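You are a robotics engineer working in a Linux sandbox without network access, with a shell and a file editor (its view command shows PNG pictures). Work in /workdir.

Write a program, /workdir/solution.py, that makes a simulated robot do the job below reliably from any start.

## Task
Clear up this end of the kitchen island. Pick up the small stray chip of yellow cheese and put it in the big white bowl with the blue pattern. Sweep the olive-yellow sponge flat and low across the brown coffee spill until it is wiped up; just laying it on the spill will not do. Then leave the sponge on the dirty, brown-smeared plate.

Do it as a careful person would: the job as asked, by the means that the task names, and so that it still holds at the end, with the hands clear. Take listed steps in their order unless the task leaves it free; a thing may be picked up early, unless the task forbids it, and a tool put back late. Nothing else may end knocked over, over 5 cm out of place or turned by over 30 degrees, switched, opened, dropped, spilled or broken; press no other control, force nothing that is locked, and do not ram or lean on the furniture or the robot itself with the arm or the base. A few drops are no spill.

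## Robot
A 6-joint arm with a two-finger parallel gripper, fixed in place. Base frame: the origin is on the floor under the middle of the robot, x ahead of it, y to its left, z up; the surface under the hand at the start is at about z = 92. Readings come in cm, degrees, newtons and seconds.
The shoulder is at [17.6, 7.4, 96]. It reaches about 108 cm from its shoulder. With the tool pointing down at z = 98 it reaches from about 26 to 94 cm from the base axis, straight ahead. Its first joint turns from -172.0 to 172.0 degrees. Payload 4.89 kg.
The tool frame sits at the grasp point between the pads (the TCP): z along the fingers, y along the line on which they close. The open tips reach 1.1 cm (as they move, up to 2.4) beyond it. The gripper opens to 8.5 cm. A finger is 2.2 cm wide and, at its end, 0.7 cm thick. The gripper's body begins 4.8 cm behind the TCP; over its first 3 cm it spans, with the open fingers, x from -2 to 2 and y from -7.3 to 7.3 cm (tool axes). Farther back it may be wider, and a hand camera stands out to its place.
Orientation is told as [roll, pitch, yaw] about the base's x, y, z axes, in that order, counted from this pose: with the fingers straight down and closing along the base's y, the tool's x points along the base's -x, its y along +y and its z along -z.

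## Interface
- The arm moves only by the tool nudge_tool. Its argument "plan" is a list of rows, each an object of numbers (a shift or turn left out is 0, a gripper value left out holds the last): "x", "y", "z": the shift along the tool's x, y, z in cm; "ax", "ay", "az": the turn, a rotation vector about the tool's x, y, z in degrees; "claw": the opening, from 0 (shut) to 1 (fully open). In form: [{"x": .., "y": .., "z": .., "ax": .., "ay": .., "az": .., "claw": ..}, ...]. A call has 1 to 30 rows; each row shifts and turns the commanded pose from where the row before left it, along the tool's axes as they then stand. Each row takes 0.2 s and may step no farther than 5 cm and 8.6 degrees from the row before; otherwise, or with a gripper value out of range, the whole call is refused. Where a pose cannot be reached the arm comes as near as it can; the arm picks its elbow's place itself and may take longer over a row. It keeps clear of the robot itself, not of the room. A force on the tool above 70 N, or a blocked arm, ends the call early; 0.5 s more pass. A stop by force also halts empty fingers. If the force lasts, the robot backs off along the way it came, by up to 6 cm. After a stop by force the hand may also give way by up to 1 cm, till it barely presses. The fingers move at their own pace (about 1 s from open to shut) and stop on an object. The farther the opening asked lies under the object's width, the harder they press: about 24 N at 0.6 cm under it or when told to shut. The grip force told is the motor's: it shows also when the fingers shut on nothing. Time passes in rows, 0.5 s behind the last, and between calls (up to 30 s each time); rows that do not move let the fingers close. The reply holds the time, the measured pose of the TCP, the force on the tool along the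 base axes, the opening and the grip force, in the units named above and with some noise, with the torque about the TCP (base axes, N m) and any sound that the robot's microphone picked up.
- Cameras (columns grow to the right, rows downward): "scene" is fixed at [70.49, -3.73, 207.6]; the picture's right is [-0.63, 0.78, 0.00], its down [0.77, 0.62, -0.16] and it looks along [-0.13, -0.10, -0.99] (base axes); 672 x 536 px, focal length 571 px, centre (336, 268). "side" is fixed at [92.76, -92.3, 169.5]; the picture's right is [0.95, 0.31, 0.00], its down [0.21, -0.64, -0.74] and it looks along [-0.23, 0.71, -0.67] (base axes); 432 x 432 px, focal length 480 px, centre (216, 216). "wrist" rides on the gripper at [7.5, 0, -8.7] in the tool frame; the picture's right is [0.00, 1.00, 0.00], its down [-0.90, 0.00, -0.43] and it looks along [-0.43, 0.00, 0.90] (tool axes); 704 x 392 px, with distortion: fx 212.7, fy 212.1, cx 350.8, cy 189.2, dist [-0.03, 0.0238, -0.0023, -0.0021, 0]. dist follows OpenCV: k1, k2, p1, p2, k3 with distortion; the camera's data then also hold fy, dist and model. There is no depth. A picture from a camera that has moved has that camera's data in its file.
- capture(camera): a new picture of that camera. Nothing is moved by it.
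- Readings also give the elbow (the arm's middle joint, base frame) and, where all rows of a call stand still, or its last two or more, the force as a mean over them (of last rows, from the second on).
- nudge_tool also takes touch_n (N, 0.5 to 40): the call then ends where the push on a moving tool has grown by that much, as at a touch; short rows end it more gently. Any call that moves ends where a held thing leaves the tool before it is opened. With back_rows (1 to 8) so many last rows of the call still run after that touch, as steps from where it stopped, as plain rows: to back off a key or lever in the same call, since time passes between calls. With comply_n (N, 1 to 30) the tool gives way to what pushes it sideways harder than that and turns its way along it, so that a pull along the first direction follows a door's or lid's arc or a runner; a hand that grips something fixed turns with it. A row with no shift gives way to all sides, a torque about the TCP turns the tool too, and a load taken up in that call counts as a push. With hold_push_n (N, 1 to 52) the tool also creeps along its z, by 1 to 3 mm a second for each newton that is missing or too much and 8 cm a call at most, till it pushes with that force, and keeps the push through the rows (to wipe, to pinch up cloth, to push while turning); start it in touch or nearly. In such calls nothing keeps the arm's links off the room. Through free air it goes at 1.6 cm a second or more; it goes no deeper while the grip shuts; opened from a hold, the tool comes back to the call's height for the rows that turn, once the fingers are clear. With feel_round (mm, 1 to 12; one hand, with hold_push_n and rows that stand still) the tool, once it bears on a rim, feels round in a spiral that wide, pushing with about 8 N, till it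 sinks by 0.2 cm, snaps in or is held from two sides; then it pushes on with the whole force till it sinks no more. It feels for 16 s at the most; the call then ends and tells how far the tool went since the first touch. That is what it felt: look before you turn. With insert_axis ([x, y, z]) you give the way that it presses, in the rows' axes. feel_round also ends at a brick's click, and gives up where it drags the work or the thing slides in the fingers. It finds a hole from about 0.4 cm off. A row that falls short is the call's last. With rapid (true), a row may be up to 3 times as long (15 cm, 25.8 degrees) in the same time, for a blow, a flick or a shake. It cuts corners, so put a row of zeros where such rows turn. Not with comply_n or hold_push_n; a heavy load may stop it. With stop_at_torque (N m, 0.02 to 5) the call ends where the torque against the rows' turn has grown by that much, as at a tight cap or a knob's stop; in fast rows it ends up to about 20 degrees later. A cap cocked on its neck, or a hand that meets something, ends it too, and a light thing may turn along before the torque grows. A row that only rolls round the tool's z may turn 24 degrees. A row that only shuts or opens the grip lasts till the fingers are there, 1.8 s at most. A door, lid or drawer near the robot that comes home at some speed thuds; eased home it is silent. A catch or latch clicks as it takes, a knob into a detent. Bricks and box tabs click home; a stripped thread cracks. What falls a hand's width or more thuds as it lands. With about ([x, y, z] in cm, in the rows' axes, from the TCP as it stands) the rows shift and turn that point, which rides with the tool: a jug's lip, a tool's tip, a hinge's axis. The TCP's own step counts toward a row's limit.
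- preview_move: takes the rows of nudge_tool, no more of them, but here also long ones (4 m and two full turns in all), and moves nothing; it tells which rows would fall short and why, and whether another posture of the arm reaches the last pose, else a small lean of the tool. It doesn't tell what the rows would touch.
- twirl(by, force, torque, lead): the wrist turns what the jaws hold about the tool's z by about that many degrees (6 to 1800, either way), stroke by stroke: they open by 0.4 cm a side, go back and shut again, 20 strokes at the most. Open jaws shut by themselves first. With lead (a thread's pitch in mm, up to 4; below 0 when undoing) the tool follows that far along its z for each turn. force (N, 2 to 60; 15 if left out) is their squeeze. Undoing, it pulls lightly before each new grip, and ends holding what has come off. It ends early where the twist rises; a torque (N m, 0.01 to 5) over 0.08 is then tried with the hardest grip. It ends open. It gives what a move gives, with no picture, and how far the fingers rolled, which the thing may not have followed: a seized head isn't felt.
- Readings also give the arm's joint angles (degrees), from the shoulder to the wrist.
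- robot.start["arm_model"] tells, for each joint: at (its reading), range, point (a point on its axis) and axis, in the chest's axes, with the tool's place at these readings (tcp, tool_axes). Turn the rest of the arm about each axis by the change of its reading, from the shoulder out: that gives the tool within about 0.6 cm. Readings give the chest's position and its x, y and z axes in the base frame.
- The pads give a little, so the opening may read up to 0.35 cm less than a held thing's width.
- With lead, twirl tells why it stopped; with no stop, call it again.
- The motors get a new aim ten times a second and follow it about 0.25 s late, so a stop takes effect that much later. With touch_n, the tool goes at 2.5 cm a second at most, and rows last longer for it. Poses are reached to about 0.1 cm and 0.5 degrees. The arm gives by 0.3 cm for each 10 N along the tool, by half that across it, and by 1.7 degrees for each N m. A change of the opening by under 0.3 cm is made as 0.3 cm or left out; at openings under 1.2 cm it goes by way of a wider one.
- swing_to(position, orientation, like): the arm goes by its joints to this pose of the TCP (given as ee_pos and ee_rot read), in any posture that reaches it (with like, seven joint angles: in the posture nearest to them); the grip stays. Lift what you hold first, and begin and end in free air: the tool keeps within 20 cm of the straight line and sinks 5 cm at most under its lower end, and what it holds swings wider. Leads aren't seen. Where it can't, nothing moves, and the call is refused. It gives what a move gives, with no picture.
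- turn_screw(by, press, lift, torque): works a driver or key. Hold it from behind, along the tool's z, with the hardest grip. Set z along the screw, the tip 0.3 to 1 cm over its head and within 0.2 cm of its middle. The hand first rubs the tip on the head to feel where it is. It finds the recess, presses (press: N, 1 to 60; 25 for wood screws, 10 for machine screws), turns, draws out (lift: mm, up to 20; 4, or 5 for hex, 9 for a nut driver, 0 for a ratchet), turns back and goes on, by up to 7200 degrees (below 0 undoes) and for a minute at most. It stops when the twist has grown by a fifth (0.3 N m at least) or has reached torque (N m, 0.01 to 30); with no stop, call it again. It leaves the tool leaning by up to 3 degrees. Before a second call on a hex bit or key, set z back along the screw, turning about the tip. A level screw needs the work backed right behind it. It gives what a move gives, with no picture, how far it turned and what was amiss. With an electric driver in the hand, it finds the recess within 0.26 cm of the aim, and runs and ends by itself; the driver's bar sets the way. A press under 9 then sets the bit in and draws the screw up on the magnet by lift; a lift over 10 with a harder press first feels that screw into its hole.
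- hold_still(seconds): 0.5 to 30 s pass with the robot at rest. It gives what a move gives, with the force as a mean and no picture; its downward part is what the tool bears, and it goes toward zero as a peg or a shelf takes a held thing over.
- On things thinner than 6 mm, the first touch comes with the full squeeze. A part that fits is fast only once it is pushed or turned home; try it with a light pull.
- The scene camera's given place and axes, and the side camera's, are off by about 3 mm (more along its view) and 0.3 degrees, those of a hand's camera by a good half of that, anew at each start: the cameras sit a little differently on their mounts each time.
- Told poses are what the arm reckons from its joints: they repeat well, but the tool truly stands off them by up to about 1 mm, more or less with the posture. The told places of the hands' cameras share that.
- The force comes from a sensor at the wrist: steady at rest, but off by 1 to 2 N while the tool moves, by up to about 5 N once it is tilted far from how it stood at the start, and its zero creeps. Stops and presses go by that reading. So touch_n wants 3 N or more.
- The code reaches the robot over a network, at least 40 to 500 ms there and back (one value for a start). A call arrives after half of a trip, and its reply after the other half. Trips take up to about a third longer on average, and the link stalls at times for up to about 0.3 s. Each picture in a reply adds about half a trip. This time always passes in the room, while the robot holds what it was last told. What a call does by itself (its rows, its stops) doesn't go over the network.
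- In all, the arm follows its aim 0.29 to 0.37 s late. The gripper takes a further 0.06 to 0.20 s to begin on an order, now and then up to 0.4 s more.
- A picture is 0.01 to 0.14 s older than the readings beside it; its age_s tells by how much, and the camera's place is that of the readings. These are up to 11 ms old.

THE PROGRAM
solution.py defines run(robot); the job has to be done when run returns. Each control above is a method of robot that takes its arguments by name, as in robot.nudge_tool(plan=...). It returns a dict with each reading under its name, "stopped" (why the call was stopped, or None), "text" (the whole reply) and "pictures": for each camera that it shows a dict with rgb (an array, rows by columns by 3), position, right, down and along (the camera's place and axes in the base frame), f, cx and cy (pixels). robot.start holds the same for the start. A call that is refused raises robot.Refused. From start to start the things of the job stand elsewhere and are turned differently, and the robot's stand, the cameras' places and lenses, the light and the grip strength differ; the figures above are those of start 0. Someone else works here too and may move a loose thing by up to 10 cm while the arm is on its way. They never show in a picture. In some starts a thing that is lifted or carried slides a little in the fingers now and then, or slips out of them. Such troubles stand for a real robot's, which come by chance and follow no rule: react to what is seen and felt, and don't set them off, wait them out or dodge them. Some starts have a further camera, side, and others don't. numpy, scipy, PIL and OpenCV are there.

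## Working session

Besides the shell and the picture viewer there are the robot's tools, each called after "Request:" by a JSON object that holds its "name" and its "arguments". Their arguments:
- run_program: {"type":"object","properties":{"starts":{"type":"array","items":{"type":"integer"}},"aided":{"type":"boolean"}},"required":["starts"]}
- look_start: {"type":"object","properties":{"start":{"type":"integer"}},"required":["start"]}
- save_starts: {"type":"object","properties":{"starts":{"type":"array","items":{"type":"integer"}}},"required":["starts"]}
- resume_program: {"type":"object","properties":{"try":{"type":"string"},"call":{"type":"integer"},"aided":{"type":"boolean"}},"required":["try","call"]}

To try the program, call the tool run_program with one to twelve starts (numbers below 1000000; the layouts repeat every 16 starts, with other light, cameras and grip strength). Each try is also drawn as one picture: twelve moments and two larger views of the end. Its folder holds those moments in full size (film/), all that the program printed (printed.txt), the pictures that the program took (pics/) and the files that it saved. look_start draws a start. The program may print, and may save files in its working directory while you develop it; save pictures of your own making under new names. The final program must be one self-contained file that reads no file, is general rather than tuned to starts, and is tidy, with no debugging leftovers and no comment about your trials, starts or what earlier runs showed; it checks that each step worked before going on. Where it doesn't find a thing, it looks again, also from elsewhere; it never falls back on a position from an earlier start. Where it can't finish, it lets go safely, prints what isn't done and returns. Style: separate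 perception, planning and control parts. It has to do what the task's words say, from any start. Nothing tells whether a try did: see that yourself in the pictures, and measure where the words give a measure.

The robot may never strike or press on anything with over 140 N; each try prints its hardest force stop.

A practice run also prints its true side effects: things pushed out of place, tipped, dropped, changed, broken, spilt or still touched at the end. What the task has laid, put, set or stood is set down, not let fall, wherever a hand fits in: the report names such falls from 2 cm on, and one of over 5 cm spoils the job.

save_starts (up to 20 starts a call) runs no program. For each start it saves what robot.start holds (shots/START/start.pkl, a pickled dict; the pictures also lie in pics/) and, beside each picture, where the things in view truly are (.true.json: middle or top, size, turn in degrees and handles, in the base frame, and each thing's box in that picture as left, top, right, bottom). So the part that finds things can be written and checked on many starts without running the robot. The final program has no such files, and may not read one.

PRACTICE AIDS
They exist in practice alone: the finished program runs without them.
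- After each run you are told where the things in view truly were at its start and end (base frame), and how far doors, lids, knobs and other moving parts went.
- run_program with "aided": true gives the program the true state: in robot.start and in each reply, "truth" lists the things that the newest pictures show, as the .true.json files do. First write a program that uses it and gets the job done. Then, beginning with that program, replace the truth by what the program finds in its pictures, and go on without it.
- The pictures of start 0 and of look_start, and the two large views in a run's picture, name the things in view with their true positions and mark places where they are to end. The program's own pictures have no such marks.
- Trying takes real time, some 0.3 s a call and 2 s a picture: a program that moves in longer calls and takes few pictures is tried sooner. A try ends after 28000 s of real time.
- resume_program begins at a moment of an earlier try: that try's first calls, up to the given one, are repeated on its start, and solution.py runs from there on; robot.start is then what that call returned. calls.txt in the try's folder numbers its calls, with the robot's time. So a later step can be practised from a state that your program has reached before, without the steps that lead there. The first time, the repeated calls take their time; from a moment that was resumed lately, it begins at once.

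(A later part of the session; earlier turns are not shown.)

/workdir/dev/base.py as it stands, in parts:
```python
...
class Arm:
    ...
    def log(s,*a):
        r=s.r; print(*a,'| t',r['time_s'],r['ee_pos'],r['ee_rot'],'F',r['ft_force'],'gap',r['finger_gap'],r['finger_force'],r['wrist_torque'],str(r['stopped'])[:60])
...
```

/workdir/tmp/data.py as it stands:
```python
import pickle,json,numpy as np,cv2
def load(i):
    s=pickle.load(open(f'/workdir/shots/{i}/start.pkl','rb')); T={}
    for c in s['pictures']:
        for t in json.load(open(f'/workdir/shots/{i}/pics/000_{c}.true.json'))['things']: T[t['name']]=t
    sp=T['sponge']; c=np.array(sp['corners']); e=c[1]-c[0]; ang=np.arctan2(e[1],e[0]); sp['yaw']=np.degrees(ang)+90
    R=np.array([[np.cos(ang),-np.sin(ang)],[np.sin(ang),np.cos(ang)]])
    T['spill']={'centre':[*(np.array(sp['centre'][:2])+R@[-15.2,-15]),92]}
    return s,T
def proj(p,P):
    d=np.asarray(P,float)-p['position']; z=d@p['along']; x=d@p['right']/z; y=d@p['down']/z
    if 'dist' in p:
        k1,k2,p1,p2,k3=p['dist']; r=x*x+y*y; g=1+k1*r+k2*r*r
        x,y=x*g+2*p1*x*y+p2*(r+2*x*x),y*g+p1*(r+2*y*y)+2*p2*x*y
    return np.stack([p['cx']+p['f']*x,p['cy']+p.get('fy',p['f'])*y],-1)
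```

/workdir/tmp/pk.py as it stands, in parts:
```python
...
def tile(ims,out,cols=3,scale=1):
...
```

```bash
cd /workdir; cat > dev/p1_head.py <<'E'
"""Clears the island: cheese into the bowl, spill wiped up, sponge onto the plate.

Lengths are in cm, angles in degrees and forces in newtons; places are in the base frame.
"""
from dataclasses import dataclass

import cv2
import numpy as np
from scipy.spatial.transform import Rotation

COUNTER_Z = 92.0
CHEESE_SIZE = (2.6, 2.4, 2.0)
SPONGE_SIZE = (8.6, 5.6, 3.2)
UP = np.array([0.0, 0.0, 1.0])


@dataclass(frozen=True)
class Crockery:
    """A round dish: the height of its inside over the counter, from its middle to its edge."""
    radii: tuple
    heights: tuple

    @property
    def radius(self):
        return self.radii[-1]

    @property
    def rim_z(self):
        return COUNTER_Z + self.heights[-1]

    def surface_z(self, distance):
        return COUNTER_Z + np.interp(distance, self.radii, self.heights, right=0.0)


BOWL = Crockery(radii=(4.6, 9.1, 10.1, 11.3, 12.0), heights=(0.6, 4.3, 6.4, 8.7, 8.7))
PLATE = Crockery(radii=(6.1, 8.1, 10.0), heights=(0.9, 1.6, 2.0))


def heading(angle):
    """The level unit vector(s) at this angle from the base's x axis."""
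    angle = np.radians(angle)
    return np.stack([np.cos(angle), np.sin(angle)], axis=-1)


def bearing(vector):
    return float(np.degrees(np.arctan2(vector[1], vector[0])))


def length(vectors):
    return np.linalg.norm(vectors, axis=-1)


def at_height(xy, z):
    xy = np.asarray(xy, float)[..., :2]
    return np.concatenate([xy, np.full(xy.shape[:-1] + (1,), float(z))], axis=-1)


E
cat > dev/p2_perception.py <<'E'
# ------------------------------------------------------------------------------------------
# Perception
# ------------------------------------------------------------------------------------------

WORK_RANGE = (28.0, 125.0)
CIRCLE = heading(np.arange(0, 360, 7.5))


@dataclass
class Sighting:
    """Where a thing was seen; of two sightings the one with less doubt counts."""
    xy: np.ndarray
    doubt: float
    yaw: float = 0.0            # of a block's long side
    size: tuple = None          # a block's length, width and height as it lies
    outline: np.ndarray = None  # of a spill


def in_work_range(xy):
    distance = length(xy)
    return (distance > WORK_RANGE[0]) & (distance < WORK_RANGE[1])


class View:
    """A picture with its geometry, and its colours measured against the counter's.

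    The three tones are log ratios, zero on the bare counter: brightness, red over green and
    green over blue. So the light and the camera's colour cast drop out.
    """

    def __init__(self, picture):
        self.origin = np.array(picture["position"], float)
        self.axes = np.array([picture[key] for key in ("right", "down", "along")], float)
        self.focal = np.array([picture["f"], picture.get("fy", picture["f"])], float)
        self.centre = np.array([picture["cx"], picture["cy"]], float) - 0.5
        self.lens = np.array(picture.get("dist", np.zeros(5)), float)
        smooth = cv2.GaussianBlur(np.asarray(picture["rgb"], np.float32), (0, 0), 0.7)
        red, green, blue = cv2.split(np.log(smooth + 6.0))
        self.tones = np.dstack([green, red - green, green - blue])
        self.tones -= self._counter_tones()

    def _counter_tones(self):
        steps = np.arange(-WORK_RANGE[1], WORK_RANGE[1], 1.5)
        grid = np.stack(np.meshgrid(steps, steps), axis=-1)
        tones = self.tones_at(grid[in_work_range(grid)], COUNTER_Z)
        if len(tones) < 50:
            tones = self.tones.reshape(-1, 3)
        tones = tones[tones[:, 0] >= np.percentile(tones[:, 0], 90) - 0.45]
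        return np.median(tones, axis=0)

    def _distort(self, ideal):
        k1, k2, p1, p2, k3 = self.lens[:5]
        x, y = ideal[..., 0], ideal[..., 1]
        r2 = x * x + y * y
        gain = 1 + r2 * (k1 + r2 * (k2 + r2 * k3))
        return np.stack([x * gain + 2 * p1 * x * y + p2 * (r2 + 2 * x * x),
                         y * gain + p1 * (r2 + 2 * y * y) + 2 * p2 * x * y], axis=-1)

    def project(self, points):
        """The pixels of these points, and which of them lie in the picture."""
        local = (points - self.origin) @ self.axes.T
        ideal = np.clip(local[..., :2] / np.maximum(local[..., 2:], 1e-3), -4, 4)
        pixels = self._distort(ideal) * self.focal + self.centre
        limit = np.array(self.tones.shape[1::-1]) - 1
        return pixels, (local[..., 2] > 0) & np.all((pixels >= 0) & (pixels <= limit), axis=-1)

    def on_plane(self, pixels, z):
        """Where the pixels' rays meet the level plane at z (far away, if they don't)."""
        seen = (np.asarray(pixels, float) - self.centre) / self.focal
        ideal = seen.copy()
        for _ in range(20):
            ideal += 0.5 * (seen - self._distort(ideal))
        rays = at_height(ideal, 1.0) @ self.axes
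        scale = (self.origin[2] - z) / np.maximum(-rays[..., 2:], 1e-3)
        return self.origin[:2] + rays[..., :2] * scale

    def tones_at(self, xy, z):
        """The tones of those of the places that lie in the picture."""
        pixels, inside = self.project(at_height(xy, z))
        columns, rows = np.round(pixels[inside]).astype(int).T
        return self.tones[rows, columns]

    def pixel_size(self, xy):
        """How much of the counter a pixel covers there."""
        offset = at_height(xy, COUNTER_Z) - self.origin
        return float(length(offset) ** 2 / abs(offset[2]) / self.focal[0])

    def from_above(self, corner, shape, step, z):
        """The tones on the plane at z as a map, rows along y, and where the map is valid."""
        columns, rows = np.meshgrid(np.arange(shape[1]), np.arange(shape[0]))
        pixels, inside = self.project(at_height(np.dstack([columns, rows]) * step + corner, z))
        return cv2.remap(self.tones, pixels.astype(np.float32), None, cv2.INTER_LINEAR,
                         borderMode=cv2.BORDER_REPLICATE), inside


def is_counter(tones):
    return (tones[..., 0] > -0.65) & (np.abs(tones[..., 1:]).max(axis=-1) < 0.13)


def is_yellow(tones):
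    bright, red, yellow = np.moveaxis(tones, -1, 0)
    return (yellow - red > 0.13) & (yellow > 0.17) & (red < 0.24) & (bright > -1.3)


def is_coffee(tones):
    bright, red, yellow = np.moveaxis(tones, -1, 0)
    return (red > 0.24) & (yellow > 0.3) & (bright < -0.3) & (bright > -1.9)


def share(flags):
    return float(np.mean(flags)) if len(flags) else 0.0


def blobs(mask, least_pixels):
    """The convex outline in pixels, and the pixel count, of each patch of the mask."""
    contours, _ = cv2.findContours(mask.astype(np.uint8), cv2.RETR_EXTERNAL,
                                   cv2.CHAIN_APPROX_SIMPLE)
    corners = 0.4 * np.array([[1, 1], [1, -1], [-1, 1], [-1, -1]])
    for contour in contours:
        count = cv2.contourArea(contour) + cv2.arcLength(contour, True) / 2 + 1
        if count >= least_pixels:
            hull = cv2.convexHull((contour + corners).reshape(-1, 2).astype(np.float32))
            yield hull[:, 0], count / cv2.contourArea(hull)


def fit_block(view, hull, size, floor_z):
    """The place and turn at which a block of this size best fills the outline."""
    outline = view.on_plane(hull, floor_z + size[2])
    middle = (outline.max(axis=0) + outline.min(axis=0)) / 2
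    yaws = np.arange(0.0, 180.0, 1.5)
    signs = np.array([[1, 1], [1, -1], [-1, 1], [-1, -1]]) / 2
    top = (middle + signs[:, :1] * size[0] * heading(yaws)[:, None]
           + signs[:, 1:] * size[1] * heading(yaws + 90)[:, None])
    shrink = 1 - size[2] / (view.origin[2] - floor_z)
    corners = np.concatenate([top, view.origin[:2] + (top - view.origin[:2]) * shrink], axis=1)
    excess = (outline @ CIRCLE.T).max(axis=0) - (corners @ CIRCLE.T).max(axis=1)
    shifts = 2 * excess @ CIRCLE / len(CIRCLE)
    misfits = np.sqrt(np.mean((excess - shifts @ CIRCLE.T) ** 2, axis=1))
    best = np.argmin(misfits)
    return Sighting(middle + shifts[best], misfits[best], yaws[best], size)


def find_block(view, size, floor_z=lambda xy: COUNTER_Z, accept=lambda xy: True):
    """The yellow block of this size, lying on any of its faces."""
    long, wide, thin = size
    ways_to_lie = ((long, wide, thin), (long, thin, wide), (wide, thin, long))
    found = []
    for hull, solidity in blobs(is_yellow(view.tones), least_pixels=12):
        rough = view.on_plane(hull.mean(axis=0), COUNTER_Z + thin)
        if solidity < 0.7 or not in_work_range(rough) or not accept(rough):
            continue
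        fits = [fit_block(view, hull, way, floor_z(rough)) for way in ways_to_lie]
        fits[0].doubt *= 0.8
        fit = min(fits, key=lambda sighting: sighting.doubt)
        pixel = view.pixel_size(fit.xy)
        around = view.tones_at(fit.xy + CIRCLE * (0.7 * long + 2.0), COUNTER_Z + thin / 2)
        misfit = fit.doubt / (0.06 * long + 0.7 * pixel)
        if misfit < 1 and share(is_yellow(around)) < 0.15:
            fit.doubt = pixel * (1 + misfit) * (5 - 4 * share(is_counter(around)))
            found.append(fit)
    return min(found, key=lambda sighting: sighting.doubt, default=None)


def rim_votes(view, dish, corner, shape, step):
    """For each place of a map, how much of the dish's rim shows as an edge around it."""
    tones, valid = view.from_above(corner, shape, step, dish.rim_z - 0.1)
    tones = cv2.GaussianBlur(tones * np.float32([1, 2, 2]), (0, 0), 0.8)
    slope = cv2.Sobel(tones, cv2.CV_32F, 1, 0) + 1j * cv2.Sobel(tones, cv2.CV_32F, 0, 1)
    edges = valid * (slope ** 2).sum(axis=2) / ((np.abs(slope) ** 2).sum(axis=2) + 0.1 ** 2)
    half = int((dish.radius + 1) / step)
    steps = np.arange(-half, half + 1) * step
    offsets = steps + 1j * steps[:, None]
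    ring = np.exp(-0.5 * ((np.abs(offsets) - dish.radius + 0.1) / 0.2) ** 2)
    ring = ring / ring.sum() * np.exp(2j * np.angle(offsets))
    return sum(cv2.filter2D(np.float32(part(edges)), -1, np.float32(part(ring)),
                            borderType=cv2.BORDER_CONSTANT) for part in (np.real, np.imag))


def find_dish(view, dish, looks_right, near=None):
    """The dish, by its round rim and its colour: anywhere, or within 15 cm of a place."""
    step = 0.25
    if near is None:
        middle, span = view.on_plane(view.centre, COUNTER_Z), 85.0
    else:
        middle, span = near, dish.radius + 16.0
    corner, shape = middle - span, (int(2 * span / step),) * 2
    votes = rim_votes(view, dish, corner, shape, step)
    for _ in range(5):
        _, score, _, peak = cv2.minMaxLoc(votes)
        if score < 0.2:
            break
        xy = corner + step * np.array(peak)
        inside = np.concatenate([xy + CIRCLE * dish.radius * part for part in (0.3, 0.55, 0.8)])
        tones = view.tones_at(inside, dish.rim_z)
        lit = tones[tones[:, 0] > -0.9]
        if in_work_range(xy) and len(lit) > 0.3 * len(inside) and looks_right(lit):
            return Sighting(xy, view.pixel_size(xy) / score ** 2)
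        cv2.circle(votes, peak, int(4 / step), 0.0, -1)
    return None


def find_bowl(view, near=None):
    return find_dish(view, BOWL, lambda tones: share(tones[:, 1] < 0.12) > 0.7, near)


def find_plate(view, near=None):
    def smeared(tones):
        return share((tones[:, 1] > 0.06) & ~is_coffee(tones) & ~is_yellow(tones)) > 0.3

    return find_dish(view, PLATE, smeared, near)


def find_spill(view, near=None):
    """The brown puddle that lies on the bare counter."""
    mask = cv2.morphologyEx(is_coffee(view.tones).astype(np.uint8), cv2.MORPH_CLOSE,
                            np.ones((3, 3), np.uint8))
    found = []
    for hull, solidity in blobs(mask, least_pixels=40):
        outline = view.on_plane(hull, COUNTER_Z)
        xy, radius = cv2.minEnclosingCircle(outline.astype(np.float32))
        xy = np.array(xy)
        if not in_work_range(xy) or (near is not None and length(xy - near) > 8):
            continue
        area = cv2.contourArea(outline.astype(np.float32))
        if solidity < 0.5 or not 2.5 < radius < 9 or area < 1.2 * radius ** 2:
            continue
        border = outline + 1.5 * (outline - xy) / length(outline - xy)[:, None]
        bare = np.count_nonzero(is_counter(view.tones_at(border, COUNTER_Z))) / len(border)
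        if bare > 0.7:
            found.append(Sighting(xy, view.pixel_size(xy) * (10 - 9 * bare), outline=outline))
    return min(found, key=lambda sighting: sighting.doubt, default=None)


E
cat > tmp/evalp.py <<'E'
import sys,time; sys.path.insert(0,'tmp')
from data import *
exec(open('dev/p1_head.py').read()+open('dev/p2_perception.py').read())
np.set_printoptions(precision=2,suppress=True,linewidth=200)
F={'hard cheese':lambda v:find_block(v,CHEESE_SIZE),'sponge':lambda v:find_block(v,SPONGE_SIZE),'patterned bowl':find_bowl,'supper plate':find_plate,'spill':find_spill}
E={};t0=time.time()
for i in range(int(sys.argv[1]),int(sys.argv[2])):
    s,T=load(i)
    for c,p in s['pictures'].items():
        v=View(p)
        for n,f in F.items():
            r=f(v); k=(n,c)
            if r is None:
                E.setdefault(k,[]).append(np.nan)
                if c!='wrist': print('miss',i,c,n)
                continue
            e=length(r.xy-T[n]['centre'][:2]); E.setdefault(k,[]).append(e)
            if e>(1.8 if n!='spill' else 4): print('WRONG',i,c,n,r.xy,T[n]['centre'],round(r.doubt,2),r.size)
for k,e in sorted(E.items()): print(k,'found',np.mean(~np.isnan(e)).round(2),np.nanpercentile(e,[50,90,100]))
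print(time.time()-t0)
E
python3 tmp/evalp.py 0 60
```

```text
WRONG 1 wrist patterned bowl [96.36 24.25] [98.6, -49.1, 96.3] 4.52 None
WRONG 3 wrist patterned bowl [ 88.36 -16.38] [102.5, -42.7, 96.3] 4.13 None
miss 4 scene hard cheese
WRONG 4 wrist patterned bowl [91.58 -3.74] [97.9, -33.6, 96.3] 2.93 None
WRONG 5 wrist patterned bowl [90.65 20.31] [99.5, -44.4, 96.3] 2.79 None
WRONG 7 wrist patterned bowl [59.67  7.69] [102.0, -43.8, 96.3] 2.34 None
WRONG 9 wrist patterned bowl [85.95  1.19] [86.2, -42.0, 96.3] 3.74 None
WRONG 10 wrist patterned bowl [ 42.37 -13.85] [82.1, -37.7, 96.3] 3.87 None
WRONG 11 wrist patterned bowl [41.22 49.03] [104.1, -37.8, 96.3] 2.14 None
WRONG 13 wrist patterned bowl [86.61  2.24] [83.7, -38.4, 96.3] 3.27 None
miss 14 side hard cheese
WRONG 15 wrist patterned bowl [91.17 -2.32] [89.6, -38.0, 96.3] 2.87 None
WRONG 16 wrist patterned bowl [ 74.54 -35.92] [88.0, -32.7, 96.3] 3.5 None
WRONG 17 wrist patterned bowl [89.69  1.15] [98.6, -49.1, 96.3] 3.67 None
WRONG 18 wrist patterned bowl [ 26.89 -57.63] [48.9, -96.5, 96.3] 4.48 None
WRONG 19 wrist patterned bowl [87.38  4.73] [102.5, -42.7, 96.3] 3.14 None
WRONG 20 wrist patterned bowl [62.18 28.26] [97.9, -33.6, 96.3] 13.15 None
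WRONG 21 scene sponge [66.64 -5.9 ] [65.0, -5.0, 93.6] 0.42 (8.6, 3.2, 5.6)
WRONG 21 wrist patterned bowl [83.7   1.09] [99.5, -44.4, 96.3] 2.27 None
WRONG 22 wrist patterned bowl [88.27 -1.02] [92.8, -48.5, 96.3] 3.51 None
miss 22 side hard cheese
WRONG 23 wrist patterned bowl [92.56 -5.45] [102.0, -43.8, 96.3] 2.57 None
WRONG 24 wrist patterned bowl [ 60.92 -58.54] [40.4, -88.3, 96.3] 3.08 None
WRONG 25 wrist patterned bowl [87.14  5.99] [86.2, -42.0, 96.3] 2.55 None
WRONG 26 wrist hard cheese [56.78 44.55] [52.7, -50.7, 93.0] 1.05 (2.6, 2.4, 2.0)
WRONG 27 wrist patterned bowl [86.63  5.38] [104.1, -37.8, 96.3] 3.97 None
WRONG 28 wrist patterned bowl [ 64.02 -29.54] [40.9, -100.4, 96.3] 4.28 None
WRONG 30 wrist patterned bowl [90.96 -3.19] [93.7, -47.0, 96.3] 4.51 None
WRONG 31 wrist patterned bowl [ 65.3 -19.7] [89.6, -38.0, 96.3] 3.43 None
WRONG 32 wrist patterned bowl [ 73.1  -28.18] [88.0, -32.7, 96.3] 3.88 None
WRONG 33 wrist patterned bowl [ 64.6  -46.97] [98.6, -49.1, 96.3] 4.3 None
WRONG 34 wrist patterned bowl [ 81.87 -12.19] [48.9, -96.5, 96.3] 4.02 None
miss 34 side hard cheese
WRONG 36 wrist patterned bowl [90.53  1.89] [97.9, -33.6, 96.3] 3.57 None
WRONG 37 wrist patterned bowl [ 88.7 -59.7] [99.5, -44.4, 96.3] 6.15 None
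WRONG 38 wrist patterned bowl [43.06 -7.91] [92.8, -48.5, 96.3] 2.58 None
WRONG 39 wrist patterned bowl [65.04 14.51] [102.0, -43.8, 96.3] 1.75 None
WRONG 39 side sponge [ 70.34 -12.48] [70.0, -10.0, 93.6] 0.76 (5.6, 3.2, 8.6)
WRONG 40 wrist patterned bowl [ 77.35 -19.99] [40.4, -88.3, 96.3] 2.64 None
WRONG 42 wrist patterned bowl [86.32  5.92] [82.1, -37.7, 96.3] 2.16 None
WRONG 43 wrist patterned bowl [79.41 12.31] [104.1, -37.8, 96.3] 4.49 None
WRONG 44 scene supper plate [ 48.17 -24.29] [48.1, -20.5, 93.0] 0.91 None
WRONG 44 wrist patterned bowl [ -1.38 -28.58] [40.9, -100.4, 96.3] 2.47 None
WRONG 44 wrist supper plate [ -9.38 -64.08] [48.1, -20.5, 93.0] 1.87 None
WRONG 45 wrist patterned bowl [86.51 -3.18] [83.7, -38.4, 96.3] 2.5 None
WRONG 47 wrist patterned bowl [87.17 -1.72] [89.6, -38.0, 96.3] 3.47 None
WRONG 48 wrist patterned bowl [87.48  0.38] [88.0, -32.7, 96.3] 3.64 None
WRONG 49 wrist patterned bowl [42.67 -4.1 ] [98.6, -49.1, 96.3] 4.53 None
WRONG 50 wrist patterned bowl [ 17.11 -80.51] [48.9, -96.5, 96.3] 4.74 None
WRONG 51 wrist patterned bowl [43.46 -5.03] [102.5, -42.7, 96.3] 1.67 None
WRONG 52 wrist patterned bowl [ 64.44 -19.04] [97.9, -33.6, 96.3] 3.93 None
WRONG 53 wrist patterned bowl [87.58 -1.31] [99.5, -44.4, 96.3] 2.42 None
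WRONG 54 wrist patterned bowl [87.43 -0.2 ] [92.8, -48.5, 96.3] 2.08 None
WRONG 55 wrist patterned bowl [91.81 -4.24] [102.0, -43.8, 96.3] 2.6 None
miss 55 side hard cheese
WRONG 59 wrist patterned bowl [47.26 26.8 ] [104.1, -37.8, 96.3] 2.4 None
('hard cheese', 'scene') found 0.98 [0.37 0.87 1.37]
('hard cheese', 'side') found 0.93 [0.4  0.65 1.21]
('hard cheese', 'wrist') found 0.75 [ 0.26  0.85 95.34]
('patterned bowl', 'scene') found 1.0 [0.41 0.72 1.08]
('patterned bowl', 'side') found 1.0 [0.4  0.64 1.09]
('patterned bowl', 'wrist') found 0.97 [ 40.8   73.73 107.21]
('spill', 'scene') found 1.0 [0.54 1.05 1.5 ]
('spill', 'side') found 1.0 [0.46 0.81 0.99]
('spill', 'wrist') found 0.95 [0.36 0.59 1.33]
('sponge', 'scene') found 1.0 [0.45 0.9  1.87]
('sponge', 'side') found 1.0 [0.38 0.86 2.51]
('sponge', 'wrist') found 0.65 [0.39 1.23 1.27]
('supper plate', 'scene') found 1.0 [0.55 0.97 3.79]
('supper plate', 'side') found 1.0 [0.43 0.8  1.15]
('supper plate', 'wrist') found 0.93 [ 0.31  0.69 72.13]
45.537092208862305
```

```bash
cd /workdir; cat > tmp/dbg.py <<'E'
import sys,time; sys.path.insert(0,'tmp')
from data import *; from pk import *
exec(open('dev/p1_head.py').read()+open('dev/p2_perception.py').read())
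np.set_printoptions(precision=2,suppress=True,linewidth=200)
ims=[]
for i,c,n in [(4,'scene','hard cheese'),(14,'side','hard cheese'),(22,'side','hard cheese'),(34,'side','hard cheese'),(55,'side','hard cheese'),(21,'scene','sponge'),(39,'side','sponge'),(44,'scene','supper plate')]:
    s,T=load(i); p=s['pictures'][c]; v=View(p); uv=proj(p,T[n]['centre']).astype(int); w={'hard cheese':16,'sponge':32,'supper plate':80}[n]
    y=np.clip((v.tones[...,2]-v.tones[...,1])*600,0,255).astype(np.uint8)
    for im in (p['rgb'],np.dstack([y]*3),np.dstack([is_yellow(v.tones).astype(np.uint8)*255]*3)):
        pad=cv2.copyMakeBorder(im,w,w,w,w,0); ims.append(lab(cv2.resize(pad[uv[1]:uv[1]+2*w,uv[0]:uv[0]+2*w],(200,200),interpolation=cv2.INTER_NEAREST),i))
tile(ims,'tmp/a.png',6)
for dish,n in ((BOWL,'patterned bowl'),(PLATE,'supper plate')):
  S={}
  for i in range(60):
    s,T=load(i)
    for c,p in s['pictures'].items():
        v=View(p); corner=np.array([-20.,-130]); V=rim_votes(v,dish,corner,(760,600),0.25)
        k=((np.array(T[n]['centre'][:2])-corner)/0.25).astype(int); t=V[k[1]-6:k[1]+7,k[0]-6:k[0]+7].max(); cv2.circle(V,tuple(map(int,k)),20,0.0,-1)
        S.setdefault(c,[]).append((t,V.max()))
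  for c,x in S.items(): print(n,c,np.percentile(x,[0,5,50,95,100],axis=0).T.round(2).tolist())
E
python3 tmp/dbg.py
```

```text
patterned bowl scene [[0.65, 0.71, 0.86, 0.89, 0.93], [0.4, 0.43, 0.5, 0.56, 0.58]]
patterned bowl wrist [[0.0, 0.02, 0.26, 0.58, 0.75], [0.29, 0.29, 0.4, 0.48, 0.52]]
patterned bowl side [[0.64, 0.68, 0.83, 0.89, 0.92], [0.42, 0.44, 0.52, 0.6, 0.64]]
supper plate scene [[0.82, 0.88, 0.93, 0.95, 0.96], [0.46, 0.47, 0.53, 0.64, 0.65]]
supper plate wrist [[0.13, 0.26, 0.9, 0.94, 0.95], [0.32, 0.34, 0.4, 0.55, 0.59]]
supper plate side [[0.76, 0.86, 0.91, 0.94, 0.95], [0.43, 0.44, 0.52, 0.6, 0.7]]
```

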